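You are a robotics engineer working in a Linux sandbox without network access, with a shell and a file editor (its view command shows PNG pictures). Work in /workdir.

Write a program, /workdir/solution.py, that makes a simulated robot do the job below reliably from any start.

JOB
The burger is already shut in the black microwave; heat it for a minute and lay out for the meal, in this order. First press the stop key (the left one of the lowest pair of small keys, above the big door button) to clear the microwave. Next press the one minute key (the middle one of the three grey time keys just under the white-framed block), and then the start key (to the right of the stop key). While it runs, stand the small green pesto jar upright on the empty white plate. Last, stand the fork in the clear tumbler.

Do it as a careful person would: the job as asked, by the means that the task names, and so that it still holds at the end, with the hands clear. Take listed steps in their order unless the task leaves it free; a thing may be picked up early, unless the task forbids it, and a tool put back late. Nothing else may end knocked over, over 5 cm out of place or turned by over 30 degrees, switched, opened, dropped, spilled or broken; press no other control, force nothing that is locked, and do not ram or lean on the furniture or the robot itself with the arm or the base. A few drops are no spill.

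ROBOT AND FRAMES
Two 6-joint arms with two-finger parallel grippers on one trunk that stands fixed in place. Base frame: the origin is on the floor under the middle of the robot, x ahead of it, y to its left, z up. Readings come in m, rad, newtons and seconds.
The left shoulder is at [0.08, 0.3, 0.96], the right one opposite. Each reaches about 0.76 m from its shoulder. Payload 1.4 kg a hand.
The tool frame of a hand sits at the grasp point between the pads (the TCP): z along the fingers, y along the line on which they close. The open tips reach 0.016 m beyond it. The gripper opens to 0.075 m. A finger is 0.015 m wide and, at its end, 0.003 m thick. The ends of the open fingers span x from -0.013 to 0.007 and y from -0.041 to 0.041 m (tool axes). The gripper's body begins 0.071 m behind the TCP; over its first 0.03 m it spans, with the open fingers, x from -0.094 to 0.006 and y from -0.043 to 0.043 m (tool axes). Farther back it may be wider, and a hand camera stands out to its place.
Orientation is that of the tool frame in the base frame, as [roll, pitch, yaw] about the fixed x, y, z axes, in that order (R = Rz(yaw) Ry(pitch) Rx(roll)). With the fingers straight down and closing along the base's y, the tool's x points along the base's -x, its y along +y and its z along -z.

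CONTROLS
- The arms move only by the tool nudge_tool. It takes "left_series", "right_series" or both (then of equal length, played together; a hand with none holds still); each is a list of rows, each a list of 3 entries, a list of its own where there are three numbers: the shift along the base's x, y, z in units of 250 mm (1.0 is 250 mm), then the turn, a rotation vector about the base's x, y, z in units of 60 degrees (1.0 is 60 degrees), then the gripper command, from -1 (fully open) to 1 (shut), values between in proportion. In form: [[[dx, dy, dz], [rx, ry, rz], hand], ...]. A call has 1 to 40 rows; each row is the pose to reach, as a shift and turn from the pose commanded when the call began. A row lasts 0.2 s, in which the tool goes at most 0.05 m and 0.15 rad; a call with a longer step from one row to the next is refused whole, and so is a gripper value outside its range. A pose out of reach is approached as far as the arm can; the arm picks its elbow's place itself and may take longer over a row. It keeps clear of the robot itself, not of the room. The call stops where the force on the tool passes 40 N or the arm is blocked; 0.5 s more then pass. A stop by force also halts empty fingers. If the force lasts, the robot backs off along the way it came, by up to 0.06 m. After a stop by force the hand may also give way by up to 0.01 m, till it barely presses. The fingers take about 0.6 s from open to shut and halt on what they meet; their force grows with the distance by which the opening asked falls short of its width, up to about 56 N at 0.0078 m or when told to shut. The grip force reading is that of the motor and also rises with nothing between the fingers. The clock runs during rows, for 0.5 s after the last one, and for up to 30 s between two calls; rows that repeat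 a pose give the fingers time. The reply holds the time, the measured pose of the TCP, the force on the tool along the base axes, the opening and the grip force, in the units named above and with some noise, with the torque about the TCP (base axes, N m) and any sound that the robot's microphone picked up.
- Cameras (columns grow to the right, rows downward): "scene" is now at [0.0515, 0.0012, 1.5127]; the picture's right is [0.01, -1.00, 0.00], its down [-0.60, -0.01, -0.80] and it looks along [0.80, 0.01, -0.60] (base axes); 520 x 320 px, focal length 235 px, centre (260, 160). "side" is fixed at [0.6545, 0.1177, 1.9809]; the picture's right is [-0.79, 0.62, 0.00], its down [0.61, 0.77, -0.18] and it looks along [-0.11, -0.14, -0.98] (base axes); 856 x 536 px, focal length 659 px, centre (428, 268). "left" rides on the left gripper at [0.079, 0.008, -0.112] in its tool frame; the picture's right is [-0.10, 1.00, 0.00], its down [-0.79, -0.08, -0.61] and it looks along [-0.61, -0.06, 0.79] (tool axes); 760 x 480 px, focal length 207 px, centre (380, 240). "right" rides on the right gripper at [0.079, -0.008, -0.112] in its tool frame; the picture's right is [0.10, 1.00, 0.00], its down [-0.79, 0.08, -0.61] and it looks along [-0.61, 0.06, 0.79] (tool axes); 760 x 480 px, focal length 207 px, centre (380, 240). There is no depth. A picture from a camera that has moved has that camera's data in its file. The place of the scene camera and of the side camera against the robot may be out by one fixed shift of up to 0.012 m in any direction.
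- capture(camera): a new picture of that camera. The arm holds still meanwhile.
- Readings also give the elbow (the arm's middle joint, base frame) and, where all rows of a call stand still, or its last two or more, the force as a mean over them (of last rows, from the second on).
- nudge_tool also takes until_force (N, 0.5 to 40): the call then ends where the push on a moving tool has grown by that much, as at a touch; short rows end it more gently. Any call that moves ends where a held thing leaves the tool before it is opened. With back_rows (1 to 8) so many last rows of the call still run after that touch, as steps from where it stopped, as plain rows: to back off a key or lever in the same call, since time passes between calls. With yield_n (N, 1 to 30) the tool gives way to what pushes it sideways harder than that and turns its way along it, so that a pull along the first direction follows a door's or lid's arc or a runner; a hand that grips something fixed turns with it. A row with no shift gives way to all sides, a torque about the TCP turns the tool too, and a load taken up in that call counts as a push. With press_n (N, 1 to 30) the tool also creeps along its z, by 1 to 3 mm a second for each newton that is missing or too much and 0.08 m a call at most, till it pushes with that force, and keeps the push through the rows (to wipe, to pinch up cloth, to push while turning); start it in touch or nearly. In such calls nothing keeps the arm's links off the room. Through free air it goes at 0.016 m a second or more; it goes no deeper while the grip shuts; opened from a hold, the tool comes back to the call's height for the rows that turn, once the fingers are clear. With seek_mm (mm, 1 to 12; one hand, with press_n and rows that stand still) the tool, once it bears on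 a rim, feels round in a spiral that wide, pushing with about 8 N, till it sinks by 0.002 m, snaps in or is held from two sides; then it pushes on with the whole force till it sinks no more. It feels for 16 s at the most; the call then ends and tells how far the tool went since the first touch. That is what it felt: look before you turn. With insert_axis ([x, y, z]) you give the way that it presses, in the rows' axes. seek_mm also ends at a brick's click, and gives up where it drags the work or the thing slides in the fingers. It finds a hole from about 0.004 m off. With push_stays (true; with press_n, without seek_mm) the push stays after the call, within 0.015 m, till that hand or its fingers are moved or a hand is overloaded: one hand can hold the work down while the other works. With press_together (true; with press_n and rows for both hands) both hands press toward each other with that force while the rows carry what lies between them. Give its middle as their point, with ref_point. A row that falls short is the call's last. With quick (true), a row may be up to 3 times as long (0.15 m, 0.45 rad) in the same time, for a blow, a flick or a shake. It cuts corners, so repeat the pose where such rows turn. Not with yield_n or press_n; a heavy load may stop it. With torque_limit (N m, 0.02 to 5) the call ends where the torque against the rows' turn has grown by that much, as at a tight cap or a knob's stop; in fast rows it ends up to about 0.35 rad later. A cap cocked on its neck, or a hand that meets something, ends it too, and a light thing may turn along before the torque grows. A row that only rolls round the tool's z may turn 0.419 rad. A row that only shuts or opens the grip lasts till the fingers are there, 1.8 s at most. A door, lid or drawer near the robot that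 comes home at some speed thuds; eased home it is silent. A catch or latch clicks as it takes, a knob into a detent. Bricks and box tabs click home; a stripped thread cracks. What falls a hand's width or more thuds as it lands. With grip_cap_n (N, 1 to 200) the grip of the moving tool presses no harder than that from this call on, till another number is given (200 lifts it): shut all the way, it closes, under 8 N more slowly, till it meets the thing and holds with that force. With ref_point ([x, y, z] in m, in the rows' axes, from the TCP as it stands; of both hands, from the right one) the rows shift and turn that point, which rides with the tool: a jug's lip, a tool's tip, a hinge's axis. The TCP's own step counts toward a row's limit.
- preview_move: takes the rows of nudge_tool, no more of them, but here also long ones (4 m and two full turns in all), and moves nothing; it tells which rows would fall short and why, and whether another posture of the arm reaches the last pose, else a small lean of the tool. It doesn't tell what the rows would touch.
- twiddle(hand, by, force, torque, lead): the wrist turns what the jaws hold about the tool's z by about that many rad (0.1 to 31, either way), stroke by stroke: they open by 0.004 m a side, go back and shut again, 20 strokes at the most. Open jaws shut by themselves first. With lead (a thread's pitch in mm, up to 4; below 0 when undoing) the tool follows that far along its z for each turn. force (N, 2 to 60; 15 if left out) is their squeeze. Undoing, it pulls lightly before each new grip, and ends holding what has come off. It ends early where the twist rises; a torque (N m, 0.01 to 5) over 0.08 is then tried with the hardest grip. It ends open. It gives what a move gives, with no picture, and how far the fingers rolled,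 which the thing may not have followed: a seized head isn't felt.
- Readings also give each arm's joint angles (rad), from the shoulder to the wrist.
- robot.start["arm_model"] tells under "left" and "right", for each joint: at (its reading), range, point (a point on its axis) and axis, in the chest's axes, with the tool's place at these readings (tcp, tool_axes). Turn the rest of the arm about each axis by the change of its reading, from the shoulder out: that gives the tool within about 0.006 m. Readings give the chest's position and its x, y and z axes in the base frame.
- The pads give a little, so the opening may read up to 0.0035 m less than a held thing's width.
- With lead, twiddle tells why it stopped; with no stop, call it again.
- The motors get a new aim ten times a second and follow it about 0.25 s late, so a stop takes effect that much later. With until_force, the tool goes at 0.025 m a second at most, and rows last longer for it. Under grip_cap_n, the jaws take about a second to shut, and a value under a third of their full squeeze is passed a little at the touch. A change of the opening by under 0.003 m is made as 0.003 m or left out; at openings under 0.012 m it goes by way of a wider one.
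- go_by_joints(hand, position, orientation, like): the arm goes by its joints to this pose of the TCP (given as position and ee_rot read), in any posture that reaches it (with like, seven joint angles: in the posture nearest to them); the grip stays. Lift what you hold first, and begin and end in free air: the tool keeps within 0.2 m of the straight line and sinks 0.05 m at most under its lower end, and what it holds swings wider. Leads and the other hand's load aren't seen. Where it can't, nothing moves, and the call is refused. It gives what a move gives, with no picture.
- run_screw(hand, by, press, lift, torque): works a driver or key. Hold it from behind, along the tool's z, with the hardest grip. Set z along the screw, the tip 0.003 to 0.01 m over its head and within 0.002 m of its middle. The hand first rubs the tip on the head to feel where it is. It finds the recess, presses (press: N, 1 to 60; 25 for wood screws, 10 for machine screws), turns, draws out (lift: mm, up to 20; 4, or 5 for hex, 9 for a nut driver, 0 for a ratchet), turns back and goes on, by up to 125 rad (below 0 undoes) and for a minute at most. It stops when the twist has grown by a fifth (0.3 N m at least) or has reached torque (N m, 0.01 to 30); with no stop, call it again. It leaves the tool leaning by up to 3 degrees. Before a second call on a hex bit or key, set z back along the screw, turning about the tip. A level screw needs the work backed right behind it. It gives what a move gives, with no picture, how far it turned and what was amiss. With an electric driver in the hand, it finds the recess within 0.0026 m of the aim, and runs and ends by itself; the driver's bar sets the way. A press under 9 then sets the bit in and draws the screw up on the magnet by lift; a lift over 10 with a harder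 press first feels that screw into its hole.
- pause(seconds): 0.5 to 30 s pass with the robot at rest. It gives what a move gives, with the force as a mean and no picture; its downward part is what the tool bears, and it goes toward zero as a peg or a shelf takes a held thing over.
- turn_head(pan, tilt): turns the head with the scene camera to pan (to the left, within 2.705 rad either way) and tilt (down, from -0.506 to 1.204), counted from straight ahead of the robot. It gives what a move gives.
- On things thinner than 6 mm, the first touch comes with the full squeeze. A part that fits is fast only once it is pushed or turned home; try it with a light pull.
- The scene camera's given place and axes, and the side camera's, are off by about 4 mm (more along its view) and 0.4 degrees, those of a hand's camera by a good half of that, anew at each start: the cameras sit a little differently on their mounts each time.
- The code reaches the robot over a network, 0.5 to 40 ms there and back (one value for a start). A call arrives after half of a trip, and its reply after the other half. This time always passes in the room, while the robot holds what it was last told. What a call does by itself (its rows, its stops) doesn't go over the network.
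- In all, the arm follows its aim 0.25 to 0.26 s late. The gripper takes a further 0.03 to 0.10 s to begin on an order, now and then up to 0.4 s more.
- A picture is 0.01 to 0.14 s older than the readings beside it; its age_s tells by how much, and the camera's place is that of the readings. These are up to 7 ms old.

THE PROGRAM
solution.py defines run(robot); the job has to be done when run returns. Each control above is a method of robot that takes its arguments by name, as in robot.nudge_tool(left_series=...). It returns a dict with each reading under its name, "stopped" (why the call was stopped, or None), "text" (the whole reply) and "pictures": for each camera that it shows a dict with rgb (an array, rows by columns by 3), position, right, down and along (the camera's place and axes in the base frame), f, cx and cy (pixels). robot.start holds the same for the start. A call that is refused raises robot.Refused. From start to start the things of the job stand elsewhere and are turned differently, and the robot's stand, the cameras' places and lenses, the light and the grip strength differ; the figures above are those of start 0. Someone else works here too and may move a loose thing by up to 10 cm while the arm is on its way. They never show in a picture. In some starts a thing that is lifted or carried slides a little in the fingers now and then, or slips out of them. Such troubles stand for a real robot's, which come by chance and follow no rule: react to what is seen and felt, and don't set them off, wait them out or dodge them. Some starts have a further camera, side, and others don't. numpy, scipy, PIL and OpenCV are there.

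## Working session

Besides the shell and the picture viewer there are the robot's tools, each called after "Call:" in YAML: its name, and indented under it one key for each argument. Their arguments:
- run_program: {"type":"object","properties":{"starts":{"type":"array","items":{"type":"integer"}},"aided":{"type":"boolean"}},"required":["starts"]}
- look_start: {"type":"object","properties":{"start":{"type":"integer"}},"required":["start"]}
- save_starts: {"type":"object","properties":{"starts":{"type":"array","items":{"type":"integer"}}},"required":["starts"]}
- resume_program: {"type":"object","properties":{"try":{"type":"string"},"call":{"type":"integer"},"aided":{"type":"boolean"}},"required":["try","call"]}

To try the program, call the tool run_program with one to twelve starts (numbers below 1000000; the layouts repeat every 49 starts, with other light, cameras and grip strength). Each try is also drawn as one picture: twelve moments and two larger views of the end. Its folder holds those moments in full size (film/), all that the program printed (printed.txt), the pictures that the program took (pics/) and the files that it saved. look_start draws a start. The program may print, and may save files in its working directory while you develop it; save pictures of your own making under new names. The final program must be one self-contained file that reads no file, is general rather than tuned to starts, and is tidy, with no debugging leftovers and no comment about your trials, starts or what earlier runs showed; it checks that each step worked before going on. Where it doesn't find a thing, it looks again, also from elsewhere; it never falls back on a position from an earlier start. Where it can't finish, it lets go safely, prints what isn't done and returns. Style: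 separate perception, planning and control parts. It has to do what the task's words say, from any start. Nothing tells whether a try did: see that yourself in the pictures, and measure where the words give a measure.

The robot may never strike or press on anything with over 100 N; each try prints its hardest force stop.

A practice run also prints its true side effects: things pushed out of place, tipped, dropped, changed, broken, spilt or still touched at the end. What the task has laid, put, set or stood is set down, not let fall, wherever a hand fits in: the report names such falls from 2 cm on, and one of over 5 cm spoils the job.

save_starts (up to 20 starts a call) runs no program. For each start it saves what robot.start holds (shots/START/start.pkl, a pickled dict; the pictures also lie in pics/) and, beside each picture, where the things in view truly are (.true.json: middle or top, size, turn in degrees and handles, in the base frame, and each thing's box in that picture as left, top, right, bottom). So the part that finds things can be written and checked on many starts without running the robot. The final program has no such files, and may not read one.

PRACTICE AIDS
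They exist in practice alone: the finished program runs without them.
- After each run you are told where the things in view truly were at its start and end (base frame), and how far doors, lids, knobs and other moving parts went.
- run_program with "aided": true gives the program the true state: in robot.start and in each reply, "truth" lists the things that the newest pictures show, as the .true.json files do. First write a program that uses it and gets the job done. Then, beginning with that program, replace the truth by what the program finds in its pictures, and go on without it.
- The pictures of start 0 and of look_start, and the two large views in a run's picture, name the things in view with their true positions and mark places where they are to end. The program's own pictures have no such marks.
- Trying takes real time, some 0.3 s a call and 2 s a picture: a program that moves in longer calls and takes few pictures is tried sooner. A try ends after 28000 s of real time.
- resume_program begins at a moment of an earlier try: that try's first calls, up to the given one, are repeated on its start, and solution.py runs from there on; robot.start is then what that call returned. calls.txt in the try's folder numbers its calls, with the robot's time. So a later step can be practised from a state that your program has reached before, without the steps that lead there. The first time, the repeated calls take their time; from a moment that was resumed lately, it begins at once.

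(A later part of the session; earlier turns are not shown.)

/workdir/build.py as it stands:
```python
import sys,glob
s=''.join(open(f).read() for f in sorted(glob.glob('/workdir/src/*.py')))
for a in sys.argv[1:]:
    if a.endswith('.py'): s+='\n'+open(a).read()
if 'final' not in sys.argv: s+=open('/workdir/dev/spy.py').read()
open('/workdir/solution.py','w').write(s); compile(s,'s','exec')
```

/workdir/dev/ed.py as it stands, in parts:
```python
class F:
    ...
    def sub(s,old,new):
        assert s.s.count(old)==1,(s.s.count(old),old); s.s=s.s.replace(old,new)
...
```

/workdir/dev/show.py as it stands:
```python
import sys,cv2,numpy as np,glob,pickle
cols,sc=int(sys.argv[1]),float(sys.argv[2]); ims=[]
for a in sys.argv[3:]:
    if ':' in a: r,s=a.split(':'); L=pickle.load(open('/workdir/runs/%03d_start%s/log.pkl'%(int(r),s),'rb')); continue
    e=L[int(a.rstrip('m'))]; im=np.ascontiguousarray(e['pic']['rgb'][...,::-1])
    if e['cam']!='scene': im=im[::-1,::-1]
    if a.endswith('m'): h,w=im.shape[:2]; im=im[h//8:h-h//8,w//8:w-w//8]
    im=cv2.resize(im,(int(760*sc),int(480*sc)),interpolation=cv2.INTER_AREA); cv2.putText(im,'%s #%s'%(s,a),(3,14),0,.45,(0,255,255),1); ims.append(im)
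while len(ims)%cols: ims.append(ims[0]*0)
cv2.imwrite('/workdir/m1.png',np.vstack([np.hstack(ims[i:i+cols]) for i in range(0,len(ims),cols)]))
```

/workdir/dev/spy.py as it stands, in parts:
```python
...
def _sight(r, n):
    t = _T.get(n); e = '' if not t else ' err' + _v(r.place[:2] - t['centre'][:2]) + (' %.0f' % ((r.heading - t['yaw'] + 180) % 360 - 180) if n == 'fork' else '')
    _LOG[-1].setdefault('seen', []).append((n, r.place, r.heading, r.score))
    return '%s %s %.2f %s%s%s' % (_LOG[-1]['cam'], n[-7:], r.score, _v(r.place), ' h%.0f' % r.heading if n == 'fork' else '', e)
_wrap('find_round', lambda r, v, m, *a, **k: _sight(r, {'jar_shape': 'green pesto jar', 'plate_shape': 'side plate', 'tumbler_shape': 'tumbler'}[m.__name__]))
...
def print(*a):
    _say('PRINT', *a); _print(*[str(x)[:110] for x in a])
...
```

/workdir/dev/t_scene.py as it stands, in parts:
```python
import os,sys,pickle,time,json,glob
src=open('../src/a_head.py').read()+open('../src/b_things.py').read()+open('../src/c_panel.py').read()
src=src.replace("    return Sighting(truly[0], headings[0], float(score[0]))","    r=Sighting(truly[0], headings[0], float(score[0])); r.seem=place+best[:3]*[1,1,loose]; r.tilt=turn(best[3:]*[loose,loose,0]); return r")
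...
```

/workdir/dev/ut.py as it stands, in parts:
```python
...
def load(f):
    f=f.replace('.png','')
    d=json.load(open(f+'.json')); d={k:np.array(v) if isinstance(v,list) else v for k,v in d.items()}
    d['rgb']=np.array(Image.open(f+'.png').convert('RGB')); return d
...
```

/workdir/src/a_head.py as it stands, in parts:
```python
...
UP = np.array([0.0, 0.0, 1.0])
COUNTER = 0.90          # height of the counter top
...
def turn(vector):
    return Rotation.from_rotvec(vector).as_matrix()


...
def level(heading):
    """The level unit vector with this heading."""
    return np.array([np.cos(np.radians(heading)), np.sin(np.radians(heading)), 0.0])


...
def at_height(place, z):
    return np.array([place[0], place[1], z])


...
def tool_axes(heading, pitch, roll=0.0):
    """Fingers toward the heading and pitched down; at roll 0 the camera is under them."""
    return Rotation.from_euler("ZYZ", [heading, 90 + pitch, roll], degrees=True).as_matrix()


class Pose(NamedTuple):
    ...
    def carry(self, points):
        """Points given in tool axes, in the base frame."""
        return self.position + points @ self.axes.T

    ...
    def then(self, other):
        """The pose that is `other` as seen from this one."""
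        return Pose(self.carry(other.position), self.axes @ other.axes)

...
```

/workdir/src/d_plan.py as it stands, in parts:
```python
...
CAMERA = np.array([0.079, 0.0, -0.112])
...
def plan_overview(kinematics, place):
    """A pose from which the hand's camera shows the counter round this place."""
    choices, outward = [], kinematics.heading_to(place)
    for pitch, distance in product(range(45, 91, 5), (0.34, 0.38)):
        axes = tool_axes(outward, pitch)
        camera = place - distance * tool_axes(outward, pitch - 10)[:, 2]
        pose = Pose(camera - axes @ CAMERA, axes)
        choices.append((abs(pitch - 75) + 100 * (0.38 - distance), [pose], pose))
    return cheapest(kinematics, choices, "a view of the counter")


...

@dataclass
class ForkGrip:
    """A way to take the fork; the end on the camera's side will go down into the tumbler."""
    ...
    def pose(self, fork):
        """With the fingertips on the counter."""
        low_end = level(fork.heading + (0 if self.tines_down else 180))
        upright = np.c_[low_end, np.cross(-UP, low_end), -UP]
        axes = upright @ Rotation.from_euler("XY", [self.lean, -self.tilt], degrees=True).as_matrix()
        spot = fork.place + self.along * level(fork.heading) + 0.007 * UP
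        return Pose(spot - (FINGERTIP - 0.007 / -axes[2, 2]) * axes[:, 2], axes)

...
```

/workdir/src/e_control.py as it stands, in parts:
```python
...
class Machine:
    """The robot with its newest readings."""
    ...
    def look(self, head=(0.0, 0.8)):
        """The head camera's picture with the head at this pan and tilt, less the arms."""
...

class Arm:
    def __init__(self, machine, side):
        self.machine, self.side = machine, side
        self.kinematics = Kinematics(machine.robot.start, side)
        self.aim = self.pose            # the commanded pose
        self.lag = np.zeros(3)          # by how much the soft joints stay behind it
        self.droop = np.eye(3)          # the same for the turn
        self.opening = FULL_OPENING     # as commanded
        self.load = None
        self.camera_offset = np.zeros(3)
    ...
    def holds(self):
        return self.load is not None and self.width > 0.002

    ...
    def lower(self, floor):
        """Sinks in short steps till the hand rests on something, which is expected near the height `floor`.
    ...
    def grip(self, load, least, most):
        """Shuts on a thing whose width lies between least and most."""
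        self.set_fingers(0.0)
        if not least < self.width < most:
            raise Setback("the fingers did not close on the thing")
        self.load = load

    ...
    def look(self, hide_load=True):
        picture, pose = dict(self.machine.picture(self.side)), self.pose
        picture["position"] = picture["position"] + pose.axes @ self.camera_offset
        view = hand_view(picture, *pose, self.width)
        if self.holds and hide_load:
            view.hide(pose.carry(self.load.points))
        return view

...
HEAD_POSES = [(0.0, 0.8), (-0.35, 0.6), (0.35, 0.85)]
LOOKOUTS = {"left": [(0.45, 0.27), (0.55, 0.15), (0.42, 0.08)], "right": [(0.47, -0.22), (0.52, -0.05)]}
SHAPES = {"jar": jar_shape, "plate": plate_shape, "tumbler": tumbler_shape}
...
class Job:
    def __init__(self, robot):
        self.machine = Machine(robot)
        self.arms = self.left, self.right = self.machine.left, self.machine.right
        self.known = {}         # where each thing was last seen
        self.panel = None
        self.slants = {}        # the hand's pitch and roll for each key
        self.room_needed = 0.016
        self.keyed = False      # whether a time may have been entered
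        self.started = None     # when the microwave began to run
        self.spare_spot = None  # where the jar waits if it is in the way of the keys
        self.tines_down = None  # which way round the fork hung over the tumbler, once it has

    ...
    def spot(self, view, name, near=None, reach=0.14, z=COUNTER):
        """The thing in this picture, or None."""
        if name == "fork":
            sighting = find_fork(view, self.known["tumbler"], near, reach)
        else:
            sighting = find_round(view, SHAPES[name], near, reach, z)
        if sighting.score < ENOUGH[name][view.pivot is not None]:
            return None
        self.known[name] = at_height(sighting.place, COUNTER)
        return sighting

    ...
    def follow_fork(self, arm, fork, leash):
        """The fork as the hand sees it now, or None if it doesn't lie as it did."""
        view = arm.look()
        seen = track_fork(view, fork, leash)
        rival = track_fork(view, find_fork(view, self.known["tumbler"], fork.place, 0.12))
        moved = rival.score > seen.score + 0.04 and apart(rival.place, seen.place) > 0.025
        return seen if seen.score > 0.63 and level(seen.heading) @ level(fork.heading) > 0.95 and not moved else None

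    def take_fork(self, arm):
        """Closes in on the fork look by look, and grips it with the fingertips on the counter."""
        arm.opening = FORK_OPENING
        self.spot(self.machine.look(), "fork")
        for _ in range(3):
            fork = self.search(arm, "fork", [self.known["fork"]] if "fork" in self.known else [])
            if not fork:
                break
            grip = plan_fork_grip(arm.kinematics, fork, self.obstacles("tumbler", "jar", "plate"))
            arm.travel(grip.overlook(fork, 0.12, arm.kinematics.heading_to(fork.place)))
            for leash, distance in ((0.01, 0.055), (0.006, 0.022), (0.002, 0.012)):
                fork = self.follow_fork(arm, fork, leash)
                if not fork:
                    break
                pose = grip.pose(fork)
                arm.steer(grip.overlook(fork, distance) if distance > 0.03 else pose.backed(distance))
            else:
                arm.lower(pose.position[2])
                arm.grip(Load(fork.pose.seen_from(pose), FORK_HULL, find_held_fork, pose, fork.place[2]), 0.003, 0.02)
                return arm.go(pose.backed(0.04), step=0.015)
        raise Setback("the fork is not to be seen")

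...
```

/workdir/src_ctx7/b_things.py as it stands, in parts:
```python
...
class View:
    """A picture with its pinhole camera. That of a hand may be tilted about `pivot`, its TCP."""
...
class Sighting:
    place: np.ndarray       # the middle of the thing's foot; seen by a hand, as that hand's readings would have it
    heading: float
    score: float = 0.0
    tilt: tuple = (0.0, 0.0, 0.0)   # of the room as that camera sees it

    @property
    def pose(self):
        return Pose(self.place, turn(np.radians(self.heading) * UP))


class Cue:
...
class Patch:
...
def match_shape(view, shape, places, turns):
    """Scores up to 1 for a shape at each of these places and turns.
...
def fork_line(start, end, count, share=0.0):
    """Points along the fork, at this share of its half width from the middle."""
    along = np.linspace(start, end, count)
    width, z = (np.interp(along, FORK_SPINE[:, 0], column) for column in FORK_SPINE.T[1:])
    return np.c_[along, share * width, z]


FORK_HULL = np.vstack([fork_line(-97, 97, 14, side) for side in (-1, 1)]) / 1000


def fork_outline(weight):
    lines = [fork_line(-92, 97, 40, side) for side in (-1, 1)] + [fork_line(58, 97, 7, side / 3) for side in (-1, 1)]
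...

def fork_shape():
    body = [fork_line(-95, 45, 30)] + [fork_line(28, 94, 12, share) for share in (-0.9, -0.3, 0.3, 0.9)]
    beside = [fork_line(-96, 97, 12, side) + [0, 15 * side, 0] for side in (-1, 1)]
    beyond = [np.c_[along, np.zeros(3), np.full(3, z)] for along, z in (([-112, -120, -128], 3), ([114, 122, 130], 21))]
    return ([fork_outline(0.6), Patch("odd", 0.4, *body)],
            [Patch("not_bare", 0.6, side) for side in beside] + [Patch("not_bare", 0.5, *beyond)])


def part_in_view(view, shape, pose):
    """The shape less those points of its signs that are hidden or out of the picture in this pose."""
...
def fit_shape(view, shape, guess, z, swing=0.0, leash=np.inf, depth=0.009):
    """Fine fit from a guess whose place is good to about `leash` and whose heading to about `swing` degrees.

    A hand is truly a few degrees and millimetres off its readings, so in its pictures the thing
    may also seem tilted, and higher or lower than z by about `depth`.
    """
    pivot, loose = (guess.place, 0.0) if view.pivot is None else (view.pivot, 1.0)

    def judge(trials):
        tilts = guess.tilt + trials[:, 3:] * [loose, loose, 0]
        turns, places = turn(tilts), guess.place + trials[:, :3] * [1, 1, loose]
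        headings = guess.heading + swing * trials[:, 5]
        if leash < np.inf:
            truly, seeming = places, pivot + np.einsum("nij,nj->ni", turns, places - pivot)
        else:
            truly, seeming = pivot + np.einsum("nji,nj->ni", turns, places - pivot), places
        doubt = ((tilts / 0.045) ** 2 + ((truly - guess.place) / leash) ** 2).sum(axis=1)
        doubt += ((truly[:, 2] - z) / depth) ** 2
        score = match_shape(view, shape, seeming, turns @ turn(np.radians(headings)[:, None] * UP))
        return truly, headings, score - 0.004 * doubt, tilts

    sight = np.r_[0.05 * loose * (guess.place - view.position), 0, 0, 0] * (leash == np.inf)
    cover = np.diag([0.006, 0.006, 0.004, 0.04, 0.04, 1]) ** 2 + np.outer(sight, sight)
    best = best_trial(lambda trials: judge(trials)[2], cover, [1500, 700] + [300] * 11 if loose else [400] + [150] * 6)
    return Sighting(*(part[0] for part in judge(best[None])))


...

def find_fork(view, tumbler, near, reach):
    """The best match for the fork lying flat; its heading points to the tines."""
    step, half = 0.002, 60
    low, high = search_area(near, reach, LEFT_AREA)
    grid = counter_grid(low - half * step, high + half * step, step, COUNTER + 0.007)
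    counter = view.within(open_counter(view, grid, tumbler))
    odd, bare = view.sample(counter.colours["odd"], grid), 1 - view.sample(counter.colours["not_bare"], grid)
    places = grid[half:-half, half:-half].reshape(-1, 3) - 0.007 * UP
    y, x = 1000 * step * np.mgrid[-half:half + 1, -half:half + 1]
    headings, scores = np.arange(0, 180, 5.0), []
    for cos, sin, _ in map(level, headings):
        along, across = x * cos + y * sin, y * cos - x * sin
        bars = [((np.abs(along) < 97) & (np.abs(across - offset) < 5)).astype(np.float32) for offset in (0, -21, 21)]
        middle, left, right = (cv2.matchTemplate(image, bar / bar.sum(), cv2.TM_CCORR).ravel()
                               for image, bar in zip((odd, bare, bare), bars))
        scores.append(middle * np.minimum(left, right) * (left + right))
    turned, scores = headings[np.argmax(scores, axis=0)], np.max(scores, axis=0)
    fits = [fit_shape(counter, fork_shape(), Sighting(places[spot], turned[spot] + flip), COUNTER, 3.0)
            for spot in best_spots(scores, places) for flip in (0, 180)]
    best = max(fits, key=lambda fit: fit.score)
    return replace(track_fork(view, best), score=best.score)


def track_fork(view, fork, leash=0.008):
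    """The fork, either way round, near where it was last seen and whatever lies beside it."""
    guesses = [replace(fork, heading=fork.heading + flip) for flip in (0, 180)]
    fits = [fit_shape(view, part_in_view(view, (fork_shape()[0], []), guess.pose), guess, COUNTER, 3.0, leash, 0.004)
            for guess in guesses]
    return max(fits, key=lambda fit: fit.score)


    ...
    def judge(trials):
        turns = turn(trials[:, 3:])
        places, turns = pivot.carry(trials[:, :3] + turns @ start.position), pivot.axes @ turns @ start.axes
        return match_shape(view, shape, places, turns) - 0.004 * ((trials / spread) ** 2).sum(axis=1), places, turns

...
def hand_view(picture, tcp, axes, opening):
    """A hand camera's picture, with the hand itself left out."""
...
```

View /workdir/m1.png

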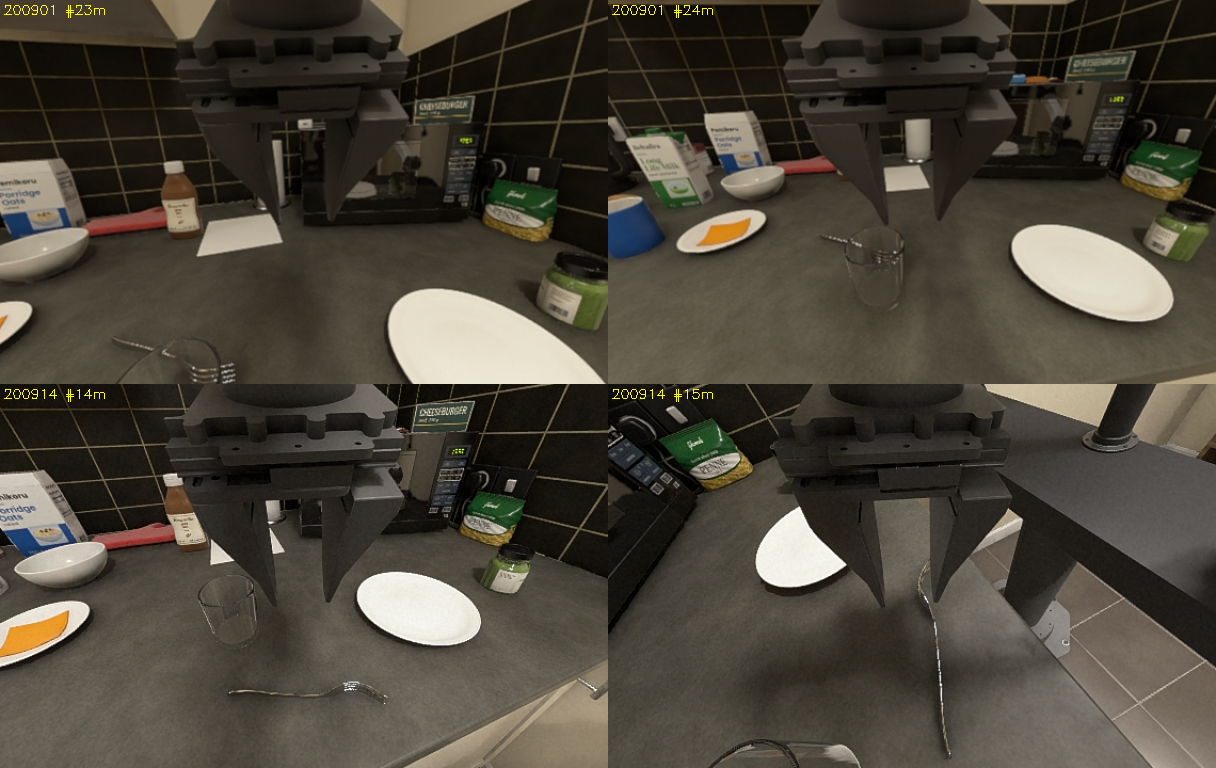

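```bash
cd /workdir; grep -n "find_fork\|track_fork\|LEFT_AREA\|Sighting(" src/*.py | cut -c1-170; PYTHONPATH=dev python - <<'E'
from ed import F
with F('src/b_things.py') as f:
    f.sub('''    tilt: tuple = (0.0, 0.0, 0.0)   # of the room as that camera sees it

    @property
    def pose(self):
        return Pose(self.place, turn(np.radians(self.heading) * UP))
''','''    tilt: tuple = (0.0, 0.0, 0.0)   # of the room as that camera sees it
    rest: Pose = RIGHT_WAY_UP       # how the thing lies on its foot

    @property
    def pose(self):
        return Pose(self.place, turn(np.radians(self.heading) * UP)).then(self.rest)
''')
    f.sub('''@dataclass
class Sighting:''','''RIGHT_WAY_UP = Pose(np.zeros(3), np.eye(3))


@dataclass
class Sighting:''')
    f.sub('''        score = match_shape(view, shape, seeming, turns @ turn(np.radians(headings)[:, None] * UP))
''','''        turns = turns @ turn(np.radians(headings)[:, None] * UP)
        score = match_shape(view, shape, seeming + turns @ guess.rest.position, turns @ guess.rest.axes)
''')
    f.sub('''    return Sighting(*(part[0] for part in judge(best[None])))''','''    return Sighting(*(part[0] for part in judge(best[None])), guess.rest)''')
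    f.sub('''FORK_HULL = np.vstack([fork_line(-97, 97, 14, side) for side in (-1, 1)]) / 1000
''','''FORK_HULL = np.vstack([fork_line(-97, 97, 14, side) for side in (-1, 1)]) / 1000
# Overturned, it rests on the handle's end and the tips of the tines.
FORK_OVERTURNED = Pose(0.014 * UP, Rotation.from_euler("YX", [-5.3, 180], degrees=True).as_matrix())
''')
    f.sub('''def find_fork(view, tumbler, near, reach):
    """The best match for the fork lying flat; its heading points to the tines."""''','''def find_fork(view, tumbler, near, reach, rests):
    """The best match for the fork lying in one of these ways; its heading points to the tines."""''')
    f.sub('''    fits = [fit_shape(counter, fork_shape(), Sighting(places[spot], turned[spot] + flip), COUNTER, 3.0)
            for spot in best_spots(scores, places) for flip in (0, 180)]
    best = max(fits, key=lambda fit: fit.score)
    return replace(track_fork(view, best), score=best.score)


def track_fork(view, fork, leash=0.008):
    """The fork, either way round, near where it was last seen and whatever lies beside it."""
    guesses = [replace(fork, heading=fork.heading + flip) for flip in (0, 180)]
''','''    fits = [fit_shape(counter, fork_shape(), Sighting(places[spot], turned[spot] + flip, rest=rest), COUNTER, 3.0)
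            for spot, flip, rest in product(best_spots(scores, places), (0, 180), rests)]
    best = max(fits, key=lambda fit: fit.score)
    return replace(track_fork(view, best, rests), score=best.score)


def track_fork(view, fork, rests, leash=0.008):
    """The fork, either way round, near where it was last seen and whatever lies beside it."""
    guesses = [replace(fork, heading=fork.heading + flip, rest=rest) for flip, rest in product((0, 180), rests)]
''')
with F('src/d_plan.py') as f:
    f.sub('''    for pitch, distance in product(range(45, 91, 5), (0.34, 0.38)):
        axes = tool_axes(outward, pitch)
        camera = place - distance * tool_axes(outward, pitch - 10)[:, 2]
        pose = Pose(camera - axes @ CAMERA, axes)
        choices.append((abs(pitch - 75) + 100 * (0.38 - distance), [pose], pose))
''','''    for short, pitch, distance in product((0, 0.08, 0.16), range(45, 91, 5), (0.34, 0.38)):
        axes = tool_axes(outward, pitch)
        camera = place - short * level(outward) - distance * tool_axes(outward, pitch - 10)[:, 2]
        pose = Pose(camera - axes @ CAMERA, axes)
        choices.append((abs(pitch - 75) + 100 * (0.38 - distance) + 1000 * short, [pose], pose))
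''')
with F('src/e_control.py') as f:
    f.sub('''(0.55, 0.15), (0.42, 0.08)], "right"''','''(0.55, 0.15), (0.42, 0.08), (0.6, 0.38)], "right"''')
    f.sub('''        self.tines_down = None  #''','''        self.fork_rests = [RIGHT_WAY_UP]
        self.tines_down = None  #''')
    f.sub('''find_fork(view, self.known["tumbler"], near, reach)''','''find_fork(view, self.known["tumbler"], near, reach, self.fork_rests)''')
    f.sub('''        view = arm.look()
        seen = track_fork(view, fork, leash)
        rival = track_fork(view, find_fork(view, self.known["tumbler"], fork.place, 0.12))
''','''        view, rests = arm.look(), self.fork_rests
        seen = track_fork(view, fork, rests, leash)
        rival = track_fork(view, find_fork(view, self.known["tumbler"], fork.place, 0.12, rests), rests)
''')
    f.sub('''                arm.lower(pose.position[2])
                arm.grip(''','''                self.fork_rests = [RIGHT_WAY_UP, FORK_OVERTURNED]      # if it falls, it may land either way up
                arm.lower(pose.position[2])
                arm.grip(''')
with F('dev/spy.py') as f:
    f.sub("""' h%.0f' % r.heading if n == 'fork' else ''""","""' h%.0f%s' % (r.heading, 'O' * (r.rest is FORK_OVERTURNED)) if n == 'fork' else ''""")
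E
cat > dev/t_over.py <<'E'
import sys,glob,pickle,time,numpy as np
src=''.join(open(f).read() for f in sorted(glob.glob('/workdir/src/*.py'))); exec(src)
R=[RIGHT_WAY_UP,FORK_OVERTURNED]
for a in sys.argv[1:]:
    r,s,lo,hi=map(int,a.split(':')); L=pickle.load(open('/workdir/runs/%03d_start%s/log.pkl'%(r,s),'rb'))
    for i,e in enumerate(L):
        if not lo<=i<=hi or 'left' in e['load'] or not any(x[0]=='fork' for x in e.get('seen',[])): continue
        t=e['truth']['fork']; T=np.array(e['truth']['tumbler']['centre']); T[2]=.9; c=np.array(t['centre']); r_=e['last']
        if e['cam']=='left':
            P=Pose(np.array(r_['left_position']),Rotation.from_euler('xyz',r_['left_ee_rot']).as_matrix()); v=hand_view(e['pic'],*P,r_['left_gripper_width'])
        else: v=View(e['pic'])
        t0=time.time(); f=find_fork(v,T,at_height(c,.9) if e['cam']=='left' else None,.14,R); t0=time.time()-t0
        g=Sighting(at_height(c,.9),t['yaw']); sc=[track_fork(v,g,[k]).score for k in R]
        print(s,i,e['cam'],'tilt',t.get('tilt'),'%.2f'%f.score,'O' if f.rest is FORK_OVERTURNED else '-',np.round(1000*(f.place-c)[:2]),'%.0f'%((f.heading-t['yaw']+180)%360-180),np.round(sc,2),'%.1fs'%t0)
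E
OMP_NUM_THREADS=1 python dev/t_over.py 26:200914:12:20 26:200901:22:25 26:200900:14:40
```

```text
src/b_things.py:124:LEFT_AREA = (np.array([0.26, -0.10]), np.array([0.70, 0.52]))   # where the left hand can take a flat thing
src/b_things.py:294:    return Sighting(*(part[0] for part in judge(best[None])))
src/b_things.py:316:        return Sighting(view.position, 0.0)
src/b_things.py:321:    guesses = [Sighting(place, heading_of(place - view.position)) for place in places[best_spots(scores, places)]]
src/b_things.py:328:    guess = Sighting(place, heading_of(place - view.position))
src/b_things.py:354:def find_fork(view, tumbler, near, reach):
src/b_things.py:357:    low, high = search_area(near, reach, LEFT_AREA)
src/b_things.py:371:    fits = [fit_shape(counter, fork_shape(), Sighting(places[spot], turned[spot] + flip), COUNTER, 3.0)
src/b_things.py:374:    return replace(track_fork(view, best), score=best.score)
src/b_things.py:377:def track_fork(view, fork, leash=0.008):
src/e_control.py:231:            sighting = find_fork(view, self.known["tumbler"], near, reach)
src/e_control.py:525:        seen = track_fork(view, fork, leash)
src/e_control.py:526:        rival = track_fork(view, find_fork(view, self.known["tumbler"], fork.place, 0.12))
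200914 12 scene tilt 99 0.57 O [ 5. 10.] -4 [0.5  0.56] 1.1s
200914 13 left tilt 99 0.71 O [ 58. -37.] -5 [0.63 0.63] 1.8s
200914 14 left tilt 99 0.64 O [ 37. -20.] -4 [0.51 0.59] 1.6s
200914 15 left tilt 99 0.55 O [ 19. -16.] -5 [0.55 0.59] 1.5s
200914 16 left tilt 99 0.63 O [ 43. -34.] -2 [0.52 0.55] 1.6s
200914 17 left tilt 99 0.46 O [45. 18.] -3 [0.56 0.57] 1.7s
200914 18 left tilt 99 0.64 O [ 50. -33.] -2 [0.52 0.57] 1.2s
200914 19 left tilt 99 0.45 O [44. 15.] -4 [0.55 0.58] 1.2s
200901 22 scene tilt 99 0.32 - [-258. -169.] -142 [0.41 0.33] 0.8s
200901 23 left tilt 99 0.41 - [ 53. 139.] -138 [0.59 0.49] 1.6s
200901 24 left tilt 99 0.19 O [-112.  -91.] 112 [0.61 0.51] 1.4s
200901 25 left tilt 99 0.36 - [118. -68.] 51 [0.58 0.46] 1.8s
200900 14 left tilt 0 0.84 O [1. 1.] -0 [0.83 0.84] 1.8s
200900 15 left tilt 0 0.90 O [-6.  0.] -0 [0.89 0.89] 1.8s
200900 16 left tilt 0 0.87 - [ 0. -4.] -1 [0.9  0.86] 1.8s
200900 18 scene tilt 0 0.61 - [-4. -2.] -0 [0.61 0.57] 0.9s
200900 19 left tilt 0 0.79 O [-8. -0.] -0 [0.78 0.79] 1.8s
200900 20 left tilt 0 0.88 O [-4.  1.] 0 [0.85 0.88] 1.5s
200900 21 left tilt 0 0.91 O [-4. -0.] 0 [0.9  0.91] 1.7s
200900 22 left tilt 0 0.86 - [ 3. -5.] 0 [0.89 0.88] 1.8s
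200900 24 scene tilt 0 0.64 - [-8. -1.] 1 [0.63 0.61] 0.9s
200900 25 left tilt 0 0.76 O [-12.  -4.] -1 [0.75 0.75] 1.7s
200900 26 left tilt 0 0.84 O [1. 2.] -0 [0.84 0.86] 1.8s
200900 27 left tilt 0 0.88 O [-4. -0.] -0 [0.87 0.89] 1.8s
200900 28 left tilt 0 0.86 - [ 1. -4.] -1 [0.9  0.89] 1.6s
```

```bash
cd /workdir; PYTHONPATH=dev python - <<'E'
from ed import F
with F('src/b_things.py') as f:
    f.sub('''# Overturned, it rests on the handle's end and the tips of the tines.
FORK_OVERTURNED = Pose(0.014 * UP, Rotation.from_euler("YX", [-5.3, 180], degrees=True).as_matrix())
''','''# Its bend lets a fallen fork come to rest on either edge.
FORK_ON_EDGE = [Pose(np.array([0, 0.007 * side, 0.01]), turn([0, -0.047, 0]) @ turn([1.74 * side, 0, 0]))
                for side in (-1, 1)]
''')
    f.sub('''def fork_shape():
''','''def fork_shape(rest):
''')
    f.sub('''    beside = [fork_line(-96, 97, 12, side) + [0, 15 * side, 0] for side in (-1, 1)]
''','''    beside = [fork_line(-96, 97, 12, side) + 15 * side * rest.axes[1] for side in (-1, 1)]
''')
    f.sub('''    fits = [fit_shape(counter, fork_shape(), Sighting(places[spot], turned[spot] + flip, rest=rest), COUNTER, 3.0)
''','''    fits = [fit_shape(counter, fork_shape(rest), Sighting(places[spot], turned[spot] + flip, rest=rest), COUNTER, 3.0)
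''')
    f.sub('''    fits = [fit_shape(view, part_in_view(view, (fork_shape()[0], []), guess.pose), guess, COUNTER, 3.0, leash, 0.004)
            for guess in guesses]
''','''    shapes = [part_in_view(view, (fork_shape(guess.rest)[0], []), guess.pose) for guess in guesses]
    fits = [fit_shape(view, shape, guess, COUNTER, 3.0, leash, 0.004) for shape, guess in zip(shapes, guesses)]
''')
with F('src/e_control.py') as f:
    f.sub('''[RIGHT_WAY_UP, FORK_OVERTURNED]      # if it falls, it may land either way up''','''[RIGHT_WAY_UP, *FORK_ON_EDGE]''')
with F('dev/spy.py') as f:
    f.sub("""'O' * (r.rest is FORK_OVERTURNED)""","""'E' * (r.rest is not RIGHT_WAY_UP)""")
with F('dev/t_over.py') as f:
    f.sub("R=[RIGHT_WAY_UP,FORK_OVERTURNED]","R=[RIGHT_WAY_UP,*FORK_ON_EDGE]")
    f.sub("'O' if f.rest is FORK_OVERTURNED else '-'","[k is f.rest for k in R].index(True)")
E
OMP_NUM_THREADS=1 python dev/t_over.py 26:200914:12:20 26:200901:22:25 26:200900:14:22; python - <<'E'
import pickle,glob
w=[e['last']['right_gripper_width'] for d in glob.glob('/workdir/runs/025*')[:4] for e in pickle.load(open(d+'/log.pkl','rb')) if 'panel' in e['tag']]
print(min(w),max(w))
E
```

```text
200914 12 scene tilt 99 0.65 2 [2. 7.] -0 [0.5  0.52 0.65] 1.2s
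200914 13 left tilt 99 0.74 2 [ 43. -21.] -4 [0.63 0.64 0.73] 1.5s
200914 14 left tilt 99 0.76 2 [ 22. -18.] -4 [0.51 0.59 0.73] 2.0s
200914 15 left tilt 99 0.79 2 [ 14. -30.] -2 [0.55 0.75 0.88] 1.6s
200914 16 left tilt 99 0.72 2 [ 25. -22.] -2 [0.52 0.56 0.68] 2.0s
200914 17 left tilt 99 0.62 2 [ 18. -18.] -3 [0.56 0.75 0.88] 2.0s
200914 18 left tilt 99 0.72 2 [ 26. -16.] -2 [0.52 0.55 0.69] 2.3s
200914 19 left tilt 99 0.53 1 [32. 11.] 173 [0.55 0.76 0.9 ] 2.0s
200901 22 scene tilt 99 0.44 1 [-260. -201.] -147 [0.41 0.4  0.4 ] 1.3s
200901 23 left tilt 99 0.39 1 [ 46. 140.] -147 [0.59 0.69 0.52] 2.3s
200901 24 left tilt 99 0.24 1 [-73. -98.] 121 [0.61 0.59 0.53] 1.8s
200901 25 left tilt 99 0.35 2 [147. -70.] 68 [0.58 0.66 0.49] 1.5s
200900 14 left tilt 0 0.84 0 [ 2. -1.] 0 [0.83 0.75 0.78] 1.5s
200900 15 left tilt 0 0.89 0 [-2. -3.] -0 [0.89 0.77 0.8 ] 1.5s
200900 16 left tilt 0 0.87 0 [ 0. -4.] -1 [0.9  0.83 0.82] 1.9s
200900 18 scene tilt 0 0.61 1 [-3. -8.] -6 [0.61 0.63 0.53] 1.1s
200900 19 left tilt 0 0.79 0 [ 5. -0.] 1 [0.78 0.75 0.76] 2.3s
200900 20 left tilt 0 0.86 0 [-1. -2.] 1 [0.85 0.79 0.82] 2.2s
200900 21 left tilt 0 0.90 0 [-2. -3.] 0 [0.9  0.8  0.82] 2.1s
200900 22 left tilt 0 0.86 0 [ 3. -5.] 0 [0.89 0.81 0.8 ] 2.1s
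0.0 0.0751
```

```bash
cd /workdir; PYTHONPATH=dev python - <<'E'
from ed import F
with F('src/d_plan.py') as f:
    f.sub('''        spot = fork.place + self.along * level(fork.heading) + 0.007 * UP
''','''        spot = fork.pose.carry(np.array([self.along, 0, 0.007]))
''')
with F('src/e_control.py') as f:
    f.sub("return self.load is not None and self.width > 0.002","return self.load is not None and self.width > EMPTY")
    f.sub("find_held_fork, pose, fork.place[2]), 0.003, 0.02)","find_held_fork, pose, fork.place[2]), EMPTY, 0.02)")
    f.sub('''class Arm:
''','''EMPTY = 0.001   # the widest that shut fingers read with nothing between them


class Arm:
''')
E
python - <<'E'
import pickle,glob,collections
w=[e['last']['right_gripper_width'] for d in glob.glob('/workdir/runs/025*') for e in pickle.load(open(d+'/log.pkl','rb')) if 'panel' in e['tag']]
print(sorted(collections.Counter(w).items())[:10])
s=pickle.load(open('/workdir/shots/0/start.pkl','rb'))
import numpy as np
def L(x): return {k:L(v) for k,v in x.items()} if isinstance(x,dict) else np.asarray(x).tolist()
open('/workdir/dev/p_resume.py','w').write('''
# dev: resume at the fork
_MODEL = %r
_mi = Machine.__init__
def _mi2(s, robot):
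    robot.start = dict(robot.start); robot.start.setdefault('arm_model', _MODEL)
    robot.start['pictures'] = {h: robot.capture(camera=h)['pictures'][h] for h in ('left', 'right')}
    _mi(s, robot)
Machine.__init__ = _mi2
_gr = Job.get_ready
def _gr2(s): _gr(s); s.fork_rests = [RIGHT_WAY_UP, *FORK_ON_EDGE]
Job.get_ready = _gr2
Job.finish = Job.start_microwave = Job.stand_jar = lambda s: None
''' % L(s['arm_model']))
E
for s in 200914 200901; do awk '/FORCED/{n++} {a[n]=a[n] "\n" $0} END{print a[n]}' runs/026_start$s/log.txt | grep -m1 withdraw/park | cut -c1-40; done; grep -n -E " (3[0-9]|4[0-9])\.[0-9] s nudge" runs/026_start200914/calls.txt | tr '\n' ' '; echo; grep -E " ([67][0-9])\.[0-9] s nudge" runs/026_start200901/calls.txt | tr '\n' ' '; python build.py dev/p_resume.py
```

```text
[(0.0, 196), (0.0749, 2), (0.075, 8), (0.0751, 2)]
38.9 withdraw/park L n21 d(-268.9 364.6 
81.3 withdraw/park L n9 d(-310.1 208.6 4
24:24 30.9 s nudge_tool 25:25 32.0 s nudge_tool 26:26 32.9 s nudge_tool 27:27 34.0 s nudge_tool 28:28 38.9 s nudge_tool 31:31 42.8 s nudge_tool 33:33 44.9 s nudge_tool 35:35 49.8 s nudge_tool 
41 60.3 s nudge_tool 43 64.1 s nudge_tool 45 67.5 s nudge_tool 47 70.5 s nudge_tool 48 71.2 s nudge_tool 49 72.0 s nudge_tool 50 73.3 s nudge_tool 51 74.5 s nudge_tool 52 76.9 s nudge_tool 53 78.0 s nudge_tool 54 79.0 s nudge_tool 
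```

Call:
resume_program:
  try: "026_start200914"
  call: 28
  aided: true

```text
start 200914: the program ran to its end; ended at 93 s after 49 calls; force stops 0; side effects: none; picture: runs/027_start200914/film.png
truly, at the start (base frame, m): stop key middle [0.804, -0.339, 0.976], slid to -0.0 (shut 0.0, open 0.001); one min key middle [0.798, -0.359, 1.046], slid to -0.0 (shut 0.0, open 0.001); start key middle [0.793, -0.377, 0.977], slid to -0.0 (shut 0.0, open 0.001); green pesto jar middle [0.524, -0.254, 0.943], turned -58.0 degrees; side plate middle [0.531, -0.042, 0.91], turned -80.0 degrees; fork middle [0.442, 0.207, 0.911], turned -117.0 degrees; tumbler middle [0.586, 0.267, 0.946], turned -105.0 degrees; lid middle [0.524, -0.254, 0.983], turned -58.0 degrees; top drawer middle [0.592, 0.417, 0.779], slid to 0.0 (shut 0.0, open 0.475); second drawer middle [0.592, 0.417, 0.635], slid to 0.0 (shut 0.0, open 0.475); right cupboard door middle [0.394, -0.185, 0.51], turned to 0.0 degrees (shut 0.0, open 108.0); pasta bag middle [0.714, -0.459, 0.962], turned -180.0 degrees
truly, at the end (base frame, m): stop key middle [0.804, -0.339, 0.976], slid to -0.0 (shut 0.0, open 0.001); one min key middle [0.798, -0.359, 1.046], slid to -0.0 (shut 0.0, open 0.001); start key middle [0.793, -0.377, 0.977], slid to -0.0 (shut 0.0, open 0.001); green pesto jar middle [0.524, -0.254, 0.943], turned -58.0 degrees; side plate middle [0.531, -0.042, 0.91], turned -80.0 degrees; fork middle [0.615, 0.263, 0.988], turned -7.0 degrees; tumbler middle [0.586, 0.267, 0.946], turned -105.0 degrees; lid middle [0.524, -0.254, 0.983], turned -58.0 degrees
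truly, parts that move: stop key slides from 0 (shut) to 1 (open) mm: -0 at the start, -0 to -0 on the way, -0 at the end; one min key slides from 0 (shut) to 1 (open) mm: -0 at the start, -0 to -0 on the way, -0 at the end; start key slides from 0 (shut) to 1 (open) mm: -0 at the start, -0 to -0 on the way, -0 at the end; top drawer slides from 0 (shut) to 475 (open) mm: 0 at the start, 0 to 0 on the way, 0 at the end; second drawer slides from 0 (shut) to 475 (open) mm: 0 at the start, 0 to 0 on the way, 0 at the end; right cupboard door turns from 0 (shut) to 108 (open) degrees: 0 at the start, 0 to 0 on the way, 0 at the end; brown sauce bottle flip lid turns from 0 (shut) to 150 (open) degrees: -0 at the start, -0 to -0 on the way, -0 at the end
Done.
```

Call:
resume_program:
  try: "026_start200901"
  call: 55
  aided: true

```text
start 200901: the program ran to its end; ended at 206 s after 89 calls; force stops 0; side effects: none; picture: runs/028_start200901/film.png
truly, at the start (base frame, m): stop key middle [0.804, -0.289, 0.976], slid to -0.0 (shut 0.0, open 0.001); one min key middle [0.798, -0.309, 1.046], slid to -0.0 (shut 0.0, open 0.001); start key middle [0.793, -0.327, 0.977], slid to -0.0 (shut 0.0, open 0.001); green pesto jar middle [0.505, -0.189, 0.943], turned 100.0 degrees; side plate middle [0.49, -0.005, 0.91], turned -94.0 degrees; fork middle [0.579, 0.196, 0.911], turned -165.0 degrees; tumbler middle [0.497, 0.311, 0.946], turned 93.0 degrees; lid middle [0.505, -0.189, 0.983], turned 100.0 degrees; top drawer middle [0.592, 0.467, 0.779], slid to 0.0 (shut 0.0, open 0.475); second drawer middle [0.592, 0.467, 0.635], slid to 0.0 (shut 0.0, open 0.475); right cupboard door middle [0.394, -0.135, 0.51], turned to 0.0 degrees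 (shut 0.0, open 108.0); pasta bag middle [0.714, -0.409, 0.962], turned -180.0 degrees
truly, at the end (base frame, m): stop key middle [0.804, -0.289, 0.976], slid to -0.0 (shut 0.0, open 0.001); one min key middle [0.798, -0.309, 1.046], slid to -0.0 (shut 0.0, open 0.001); start key middle [0.793, -0.327, 0.977], slid to -0.0 (shut 0.0, open 0.001); green pesto jar middle [0.505, -0.189, 0.943], turned 100.0 degrees; side plate middle [0.49, -0.005, 0.91], turned -94.0 degrees; fork middle [0.603, 0.355, 0.909], turned -126.0 degrees; tumbler middle [0.497, 0.311, 0.946], turned 93.0 degrees; lid middle [0.505, -0.189, 0.983], turned 100.0 degrees
truly, parts that move: stop key slides from 0 (shut) to 1 (open) mm: -0 at the start, -0 to -0 on the way, -0 at the end; one min key slides from 0 (shut) to 1 (open) mm: -0 at the start, -0 to -0 on the way, -0 at the end; start key slides from 0 (shut) to 1 (open) mm: -0 at the start, -0 to -0 on the way, -0 at the end; top drawer slides from 0 (shut) to 475 (open) mm: 0 at the start, 0 to 0 on the way, 0 at the end; second drawer slides from 0 (shut) to 475 (open) mm: 0 at the start, 0 to 0 on the way, 0 at the end; right cupboard door turns from 0 (shut) to 108 (open) degrees: 0 at the start, 0 to 0 on the way, 0 at the end; microwave door turns from 0 (shut) to 100 (open) degrees: 0.1 at the start, 0.1 to 0.1 on the way, 0.1 at the end; brown sauce bottle flip lid turns from 0 (shut) to 150 (open) degrees: -0 at the start, -0 to -0 on the way, -0 at the end
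Setback: the fork is not to be seen.
Setback: the fork is not to be seen.
Setback: the fork is not to be seen.
Setback: the fork is not to be seen.
Setback: the fork is not to be seen.
Not done: standing the fork in the tumbler, waiting for the microwave (the fork is not to be seen).
```

```bash
cd /workdir; grep -E "fork|grip/" runs/027_start200914/log.txt | grep -v "steer\|lower\|travel" | cut -c1-130 | head -20; grep -E "find_fork" runs/028_start200901/log.txt | head -6 | cut -c1-100; cd dev; python show.py 2 0.7 28:200901 $(grep find_fork ../runs/028_start200901/log.txt | sed -E 's/.*#([0-9]+).*/\1/' | sed -n '1p;5p')
```

```text
   #8 find_fork scene fork 0.68 (442 206 900) h251E err(2 7) -1
   #9 find_fork left fork 0.75 (473 178 898) h249E err(33 -21) -3
   #10 find_fork left fork 0.74 (451 181 903) h251E err(11 -18) -1
   #10 plan_fork_grip ForkGrip(tines_down=False, tilt=0, lean=0)
   #11 track_fork left fork 0.82 (454 179 901) h249E err(14 -20) -3
   #11 find_fork left fork 0.80 (456 179 901) h249E err(16 -20) -3
   #11 track_fork left fork 0.82 (455 178 902) h249E err(15 -21) -3
   #12 track_fork left fork 0.83 (451 182 901) h249E err(11 -17) -3
   #12 find_fork left fork 0.47 (635 200 898) h158E err(195 1) -94
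   #12 track_fork left fork 0.59 (652 192 898) h160E err(212 -7) -92
   #13 track_fork left fork 0.78 (447 182 902) h250E err(7 -17) -2
   #13 find_fork left fork 0.33 (606 51 898) h523E err(166 -148) -89
   #13 track_fork left fork 0.48 (594 50 899) h526 err(154 -149) -86
69.1 grip/set_fingers L n2 d(0.0 0.0 0.0) p(447.4 175.0 920.8) F(4 -2 6) w3 lag10
   TRUE fork (449 197 909) yaw -109.0 tilt 95 [0.891, 0.927]
70.6 stand_fork/take_fork L n4 d(-1.7 -0.3 50.0) p(443.4 176.6 960.5) F(-8 4 -4) w3 lag-0 in(20 -5 11) tilt93/p89
76.5 stand_fork/place_fork L n4 d(76.1 -83.0 34.4) p(596.9 269.6 1145.2) F(8 -0 3) w3 lag-4 in(37 1 24) tilt92/p17
85.4 place_fork/set_down L n4 d(0.0 0.0 39.7) p(587.6 268.8 1046.1) F(-4 -0 -5) w3 lag-10 in(37 -2 23) tilt92/p15
86.8 place_fork/set_fingers L n2 d(0.0 0.0 0.0) p(588.0 268.9 1047.7) F(-0 -0 -2) w50 lag-8
   TRUE fork (615 263 988) yaw -7.0 tilt 47 [0.91, 1.067]
   #8 find_fork scene fork 0.44 (343 148 900) h447E err(-260 -207) -147
   #9 find_fork left fork 0.36 (445 183 898) h330E err(-158 -172) 96
   #10 find_fork left fork 0.44 (658 260 897) h353E err(55 -95) 119
   #11 find_fork left fork 0.38 (641 157 899) h173E err(38 -198) -61
   #12 find_fork left fork 0.39 (477 137 903) h319E err(-126 -218) 85
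   #13 find_fork left fork 0.64 (548 244 892) h331E err(-55 -111) 97
```

View /workdir/m1.png

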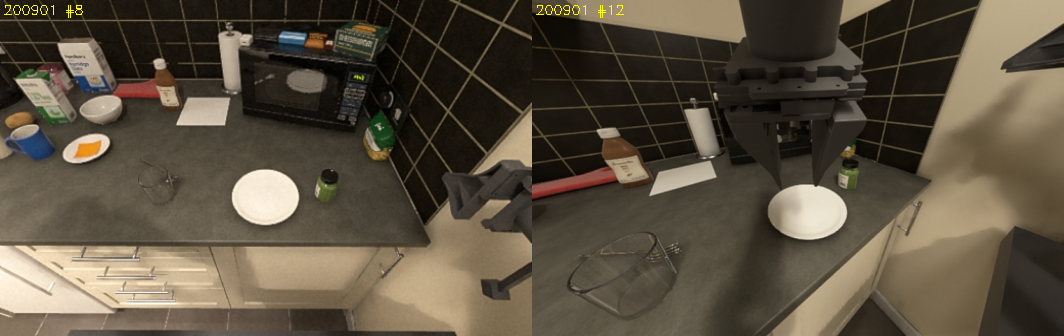

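```bash
cd /workdir; python build.py; cp -r src src_ctx8
```

```text
(no output)
```

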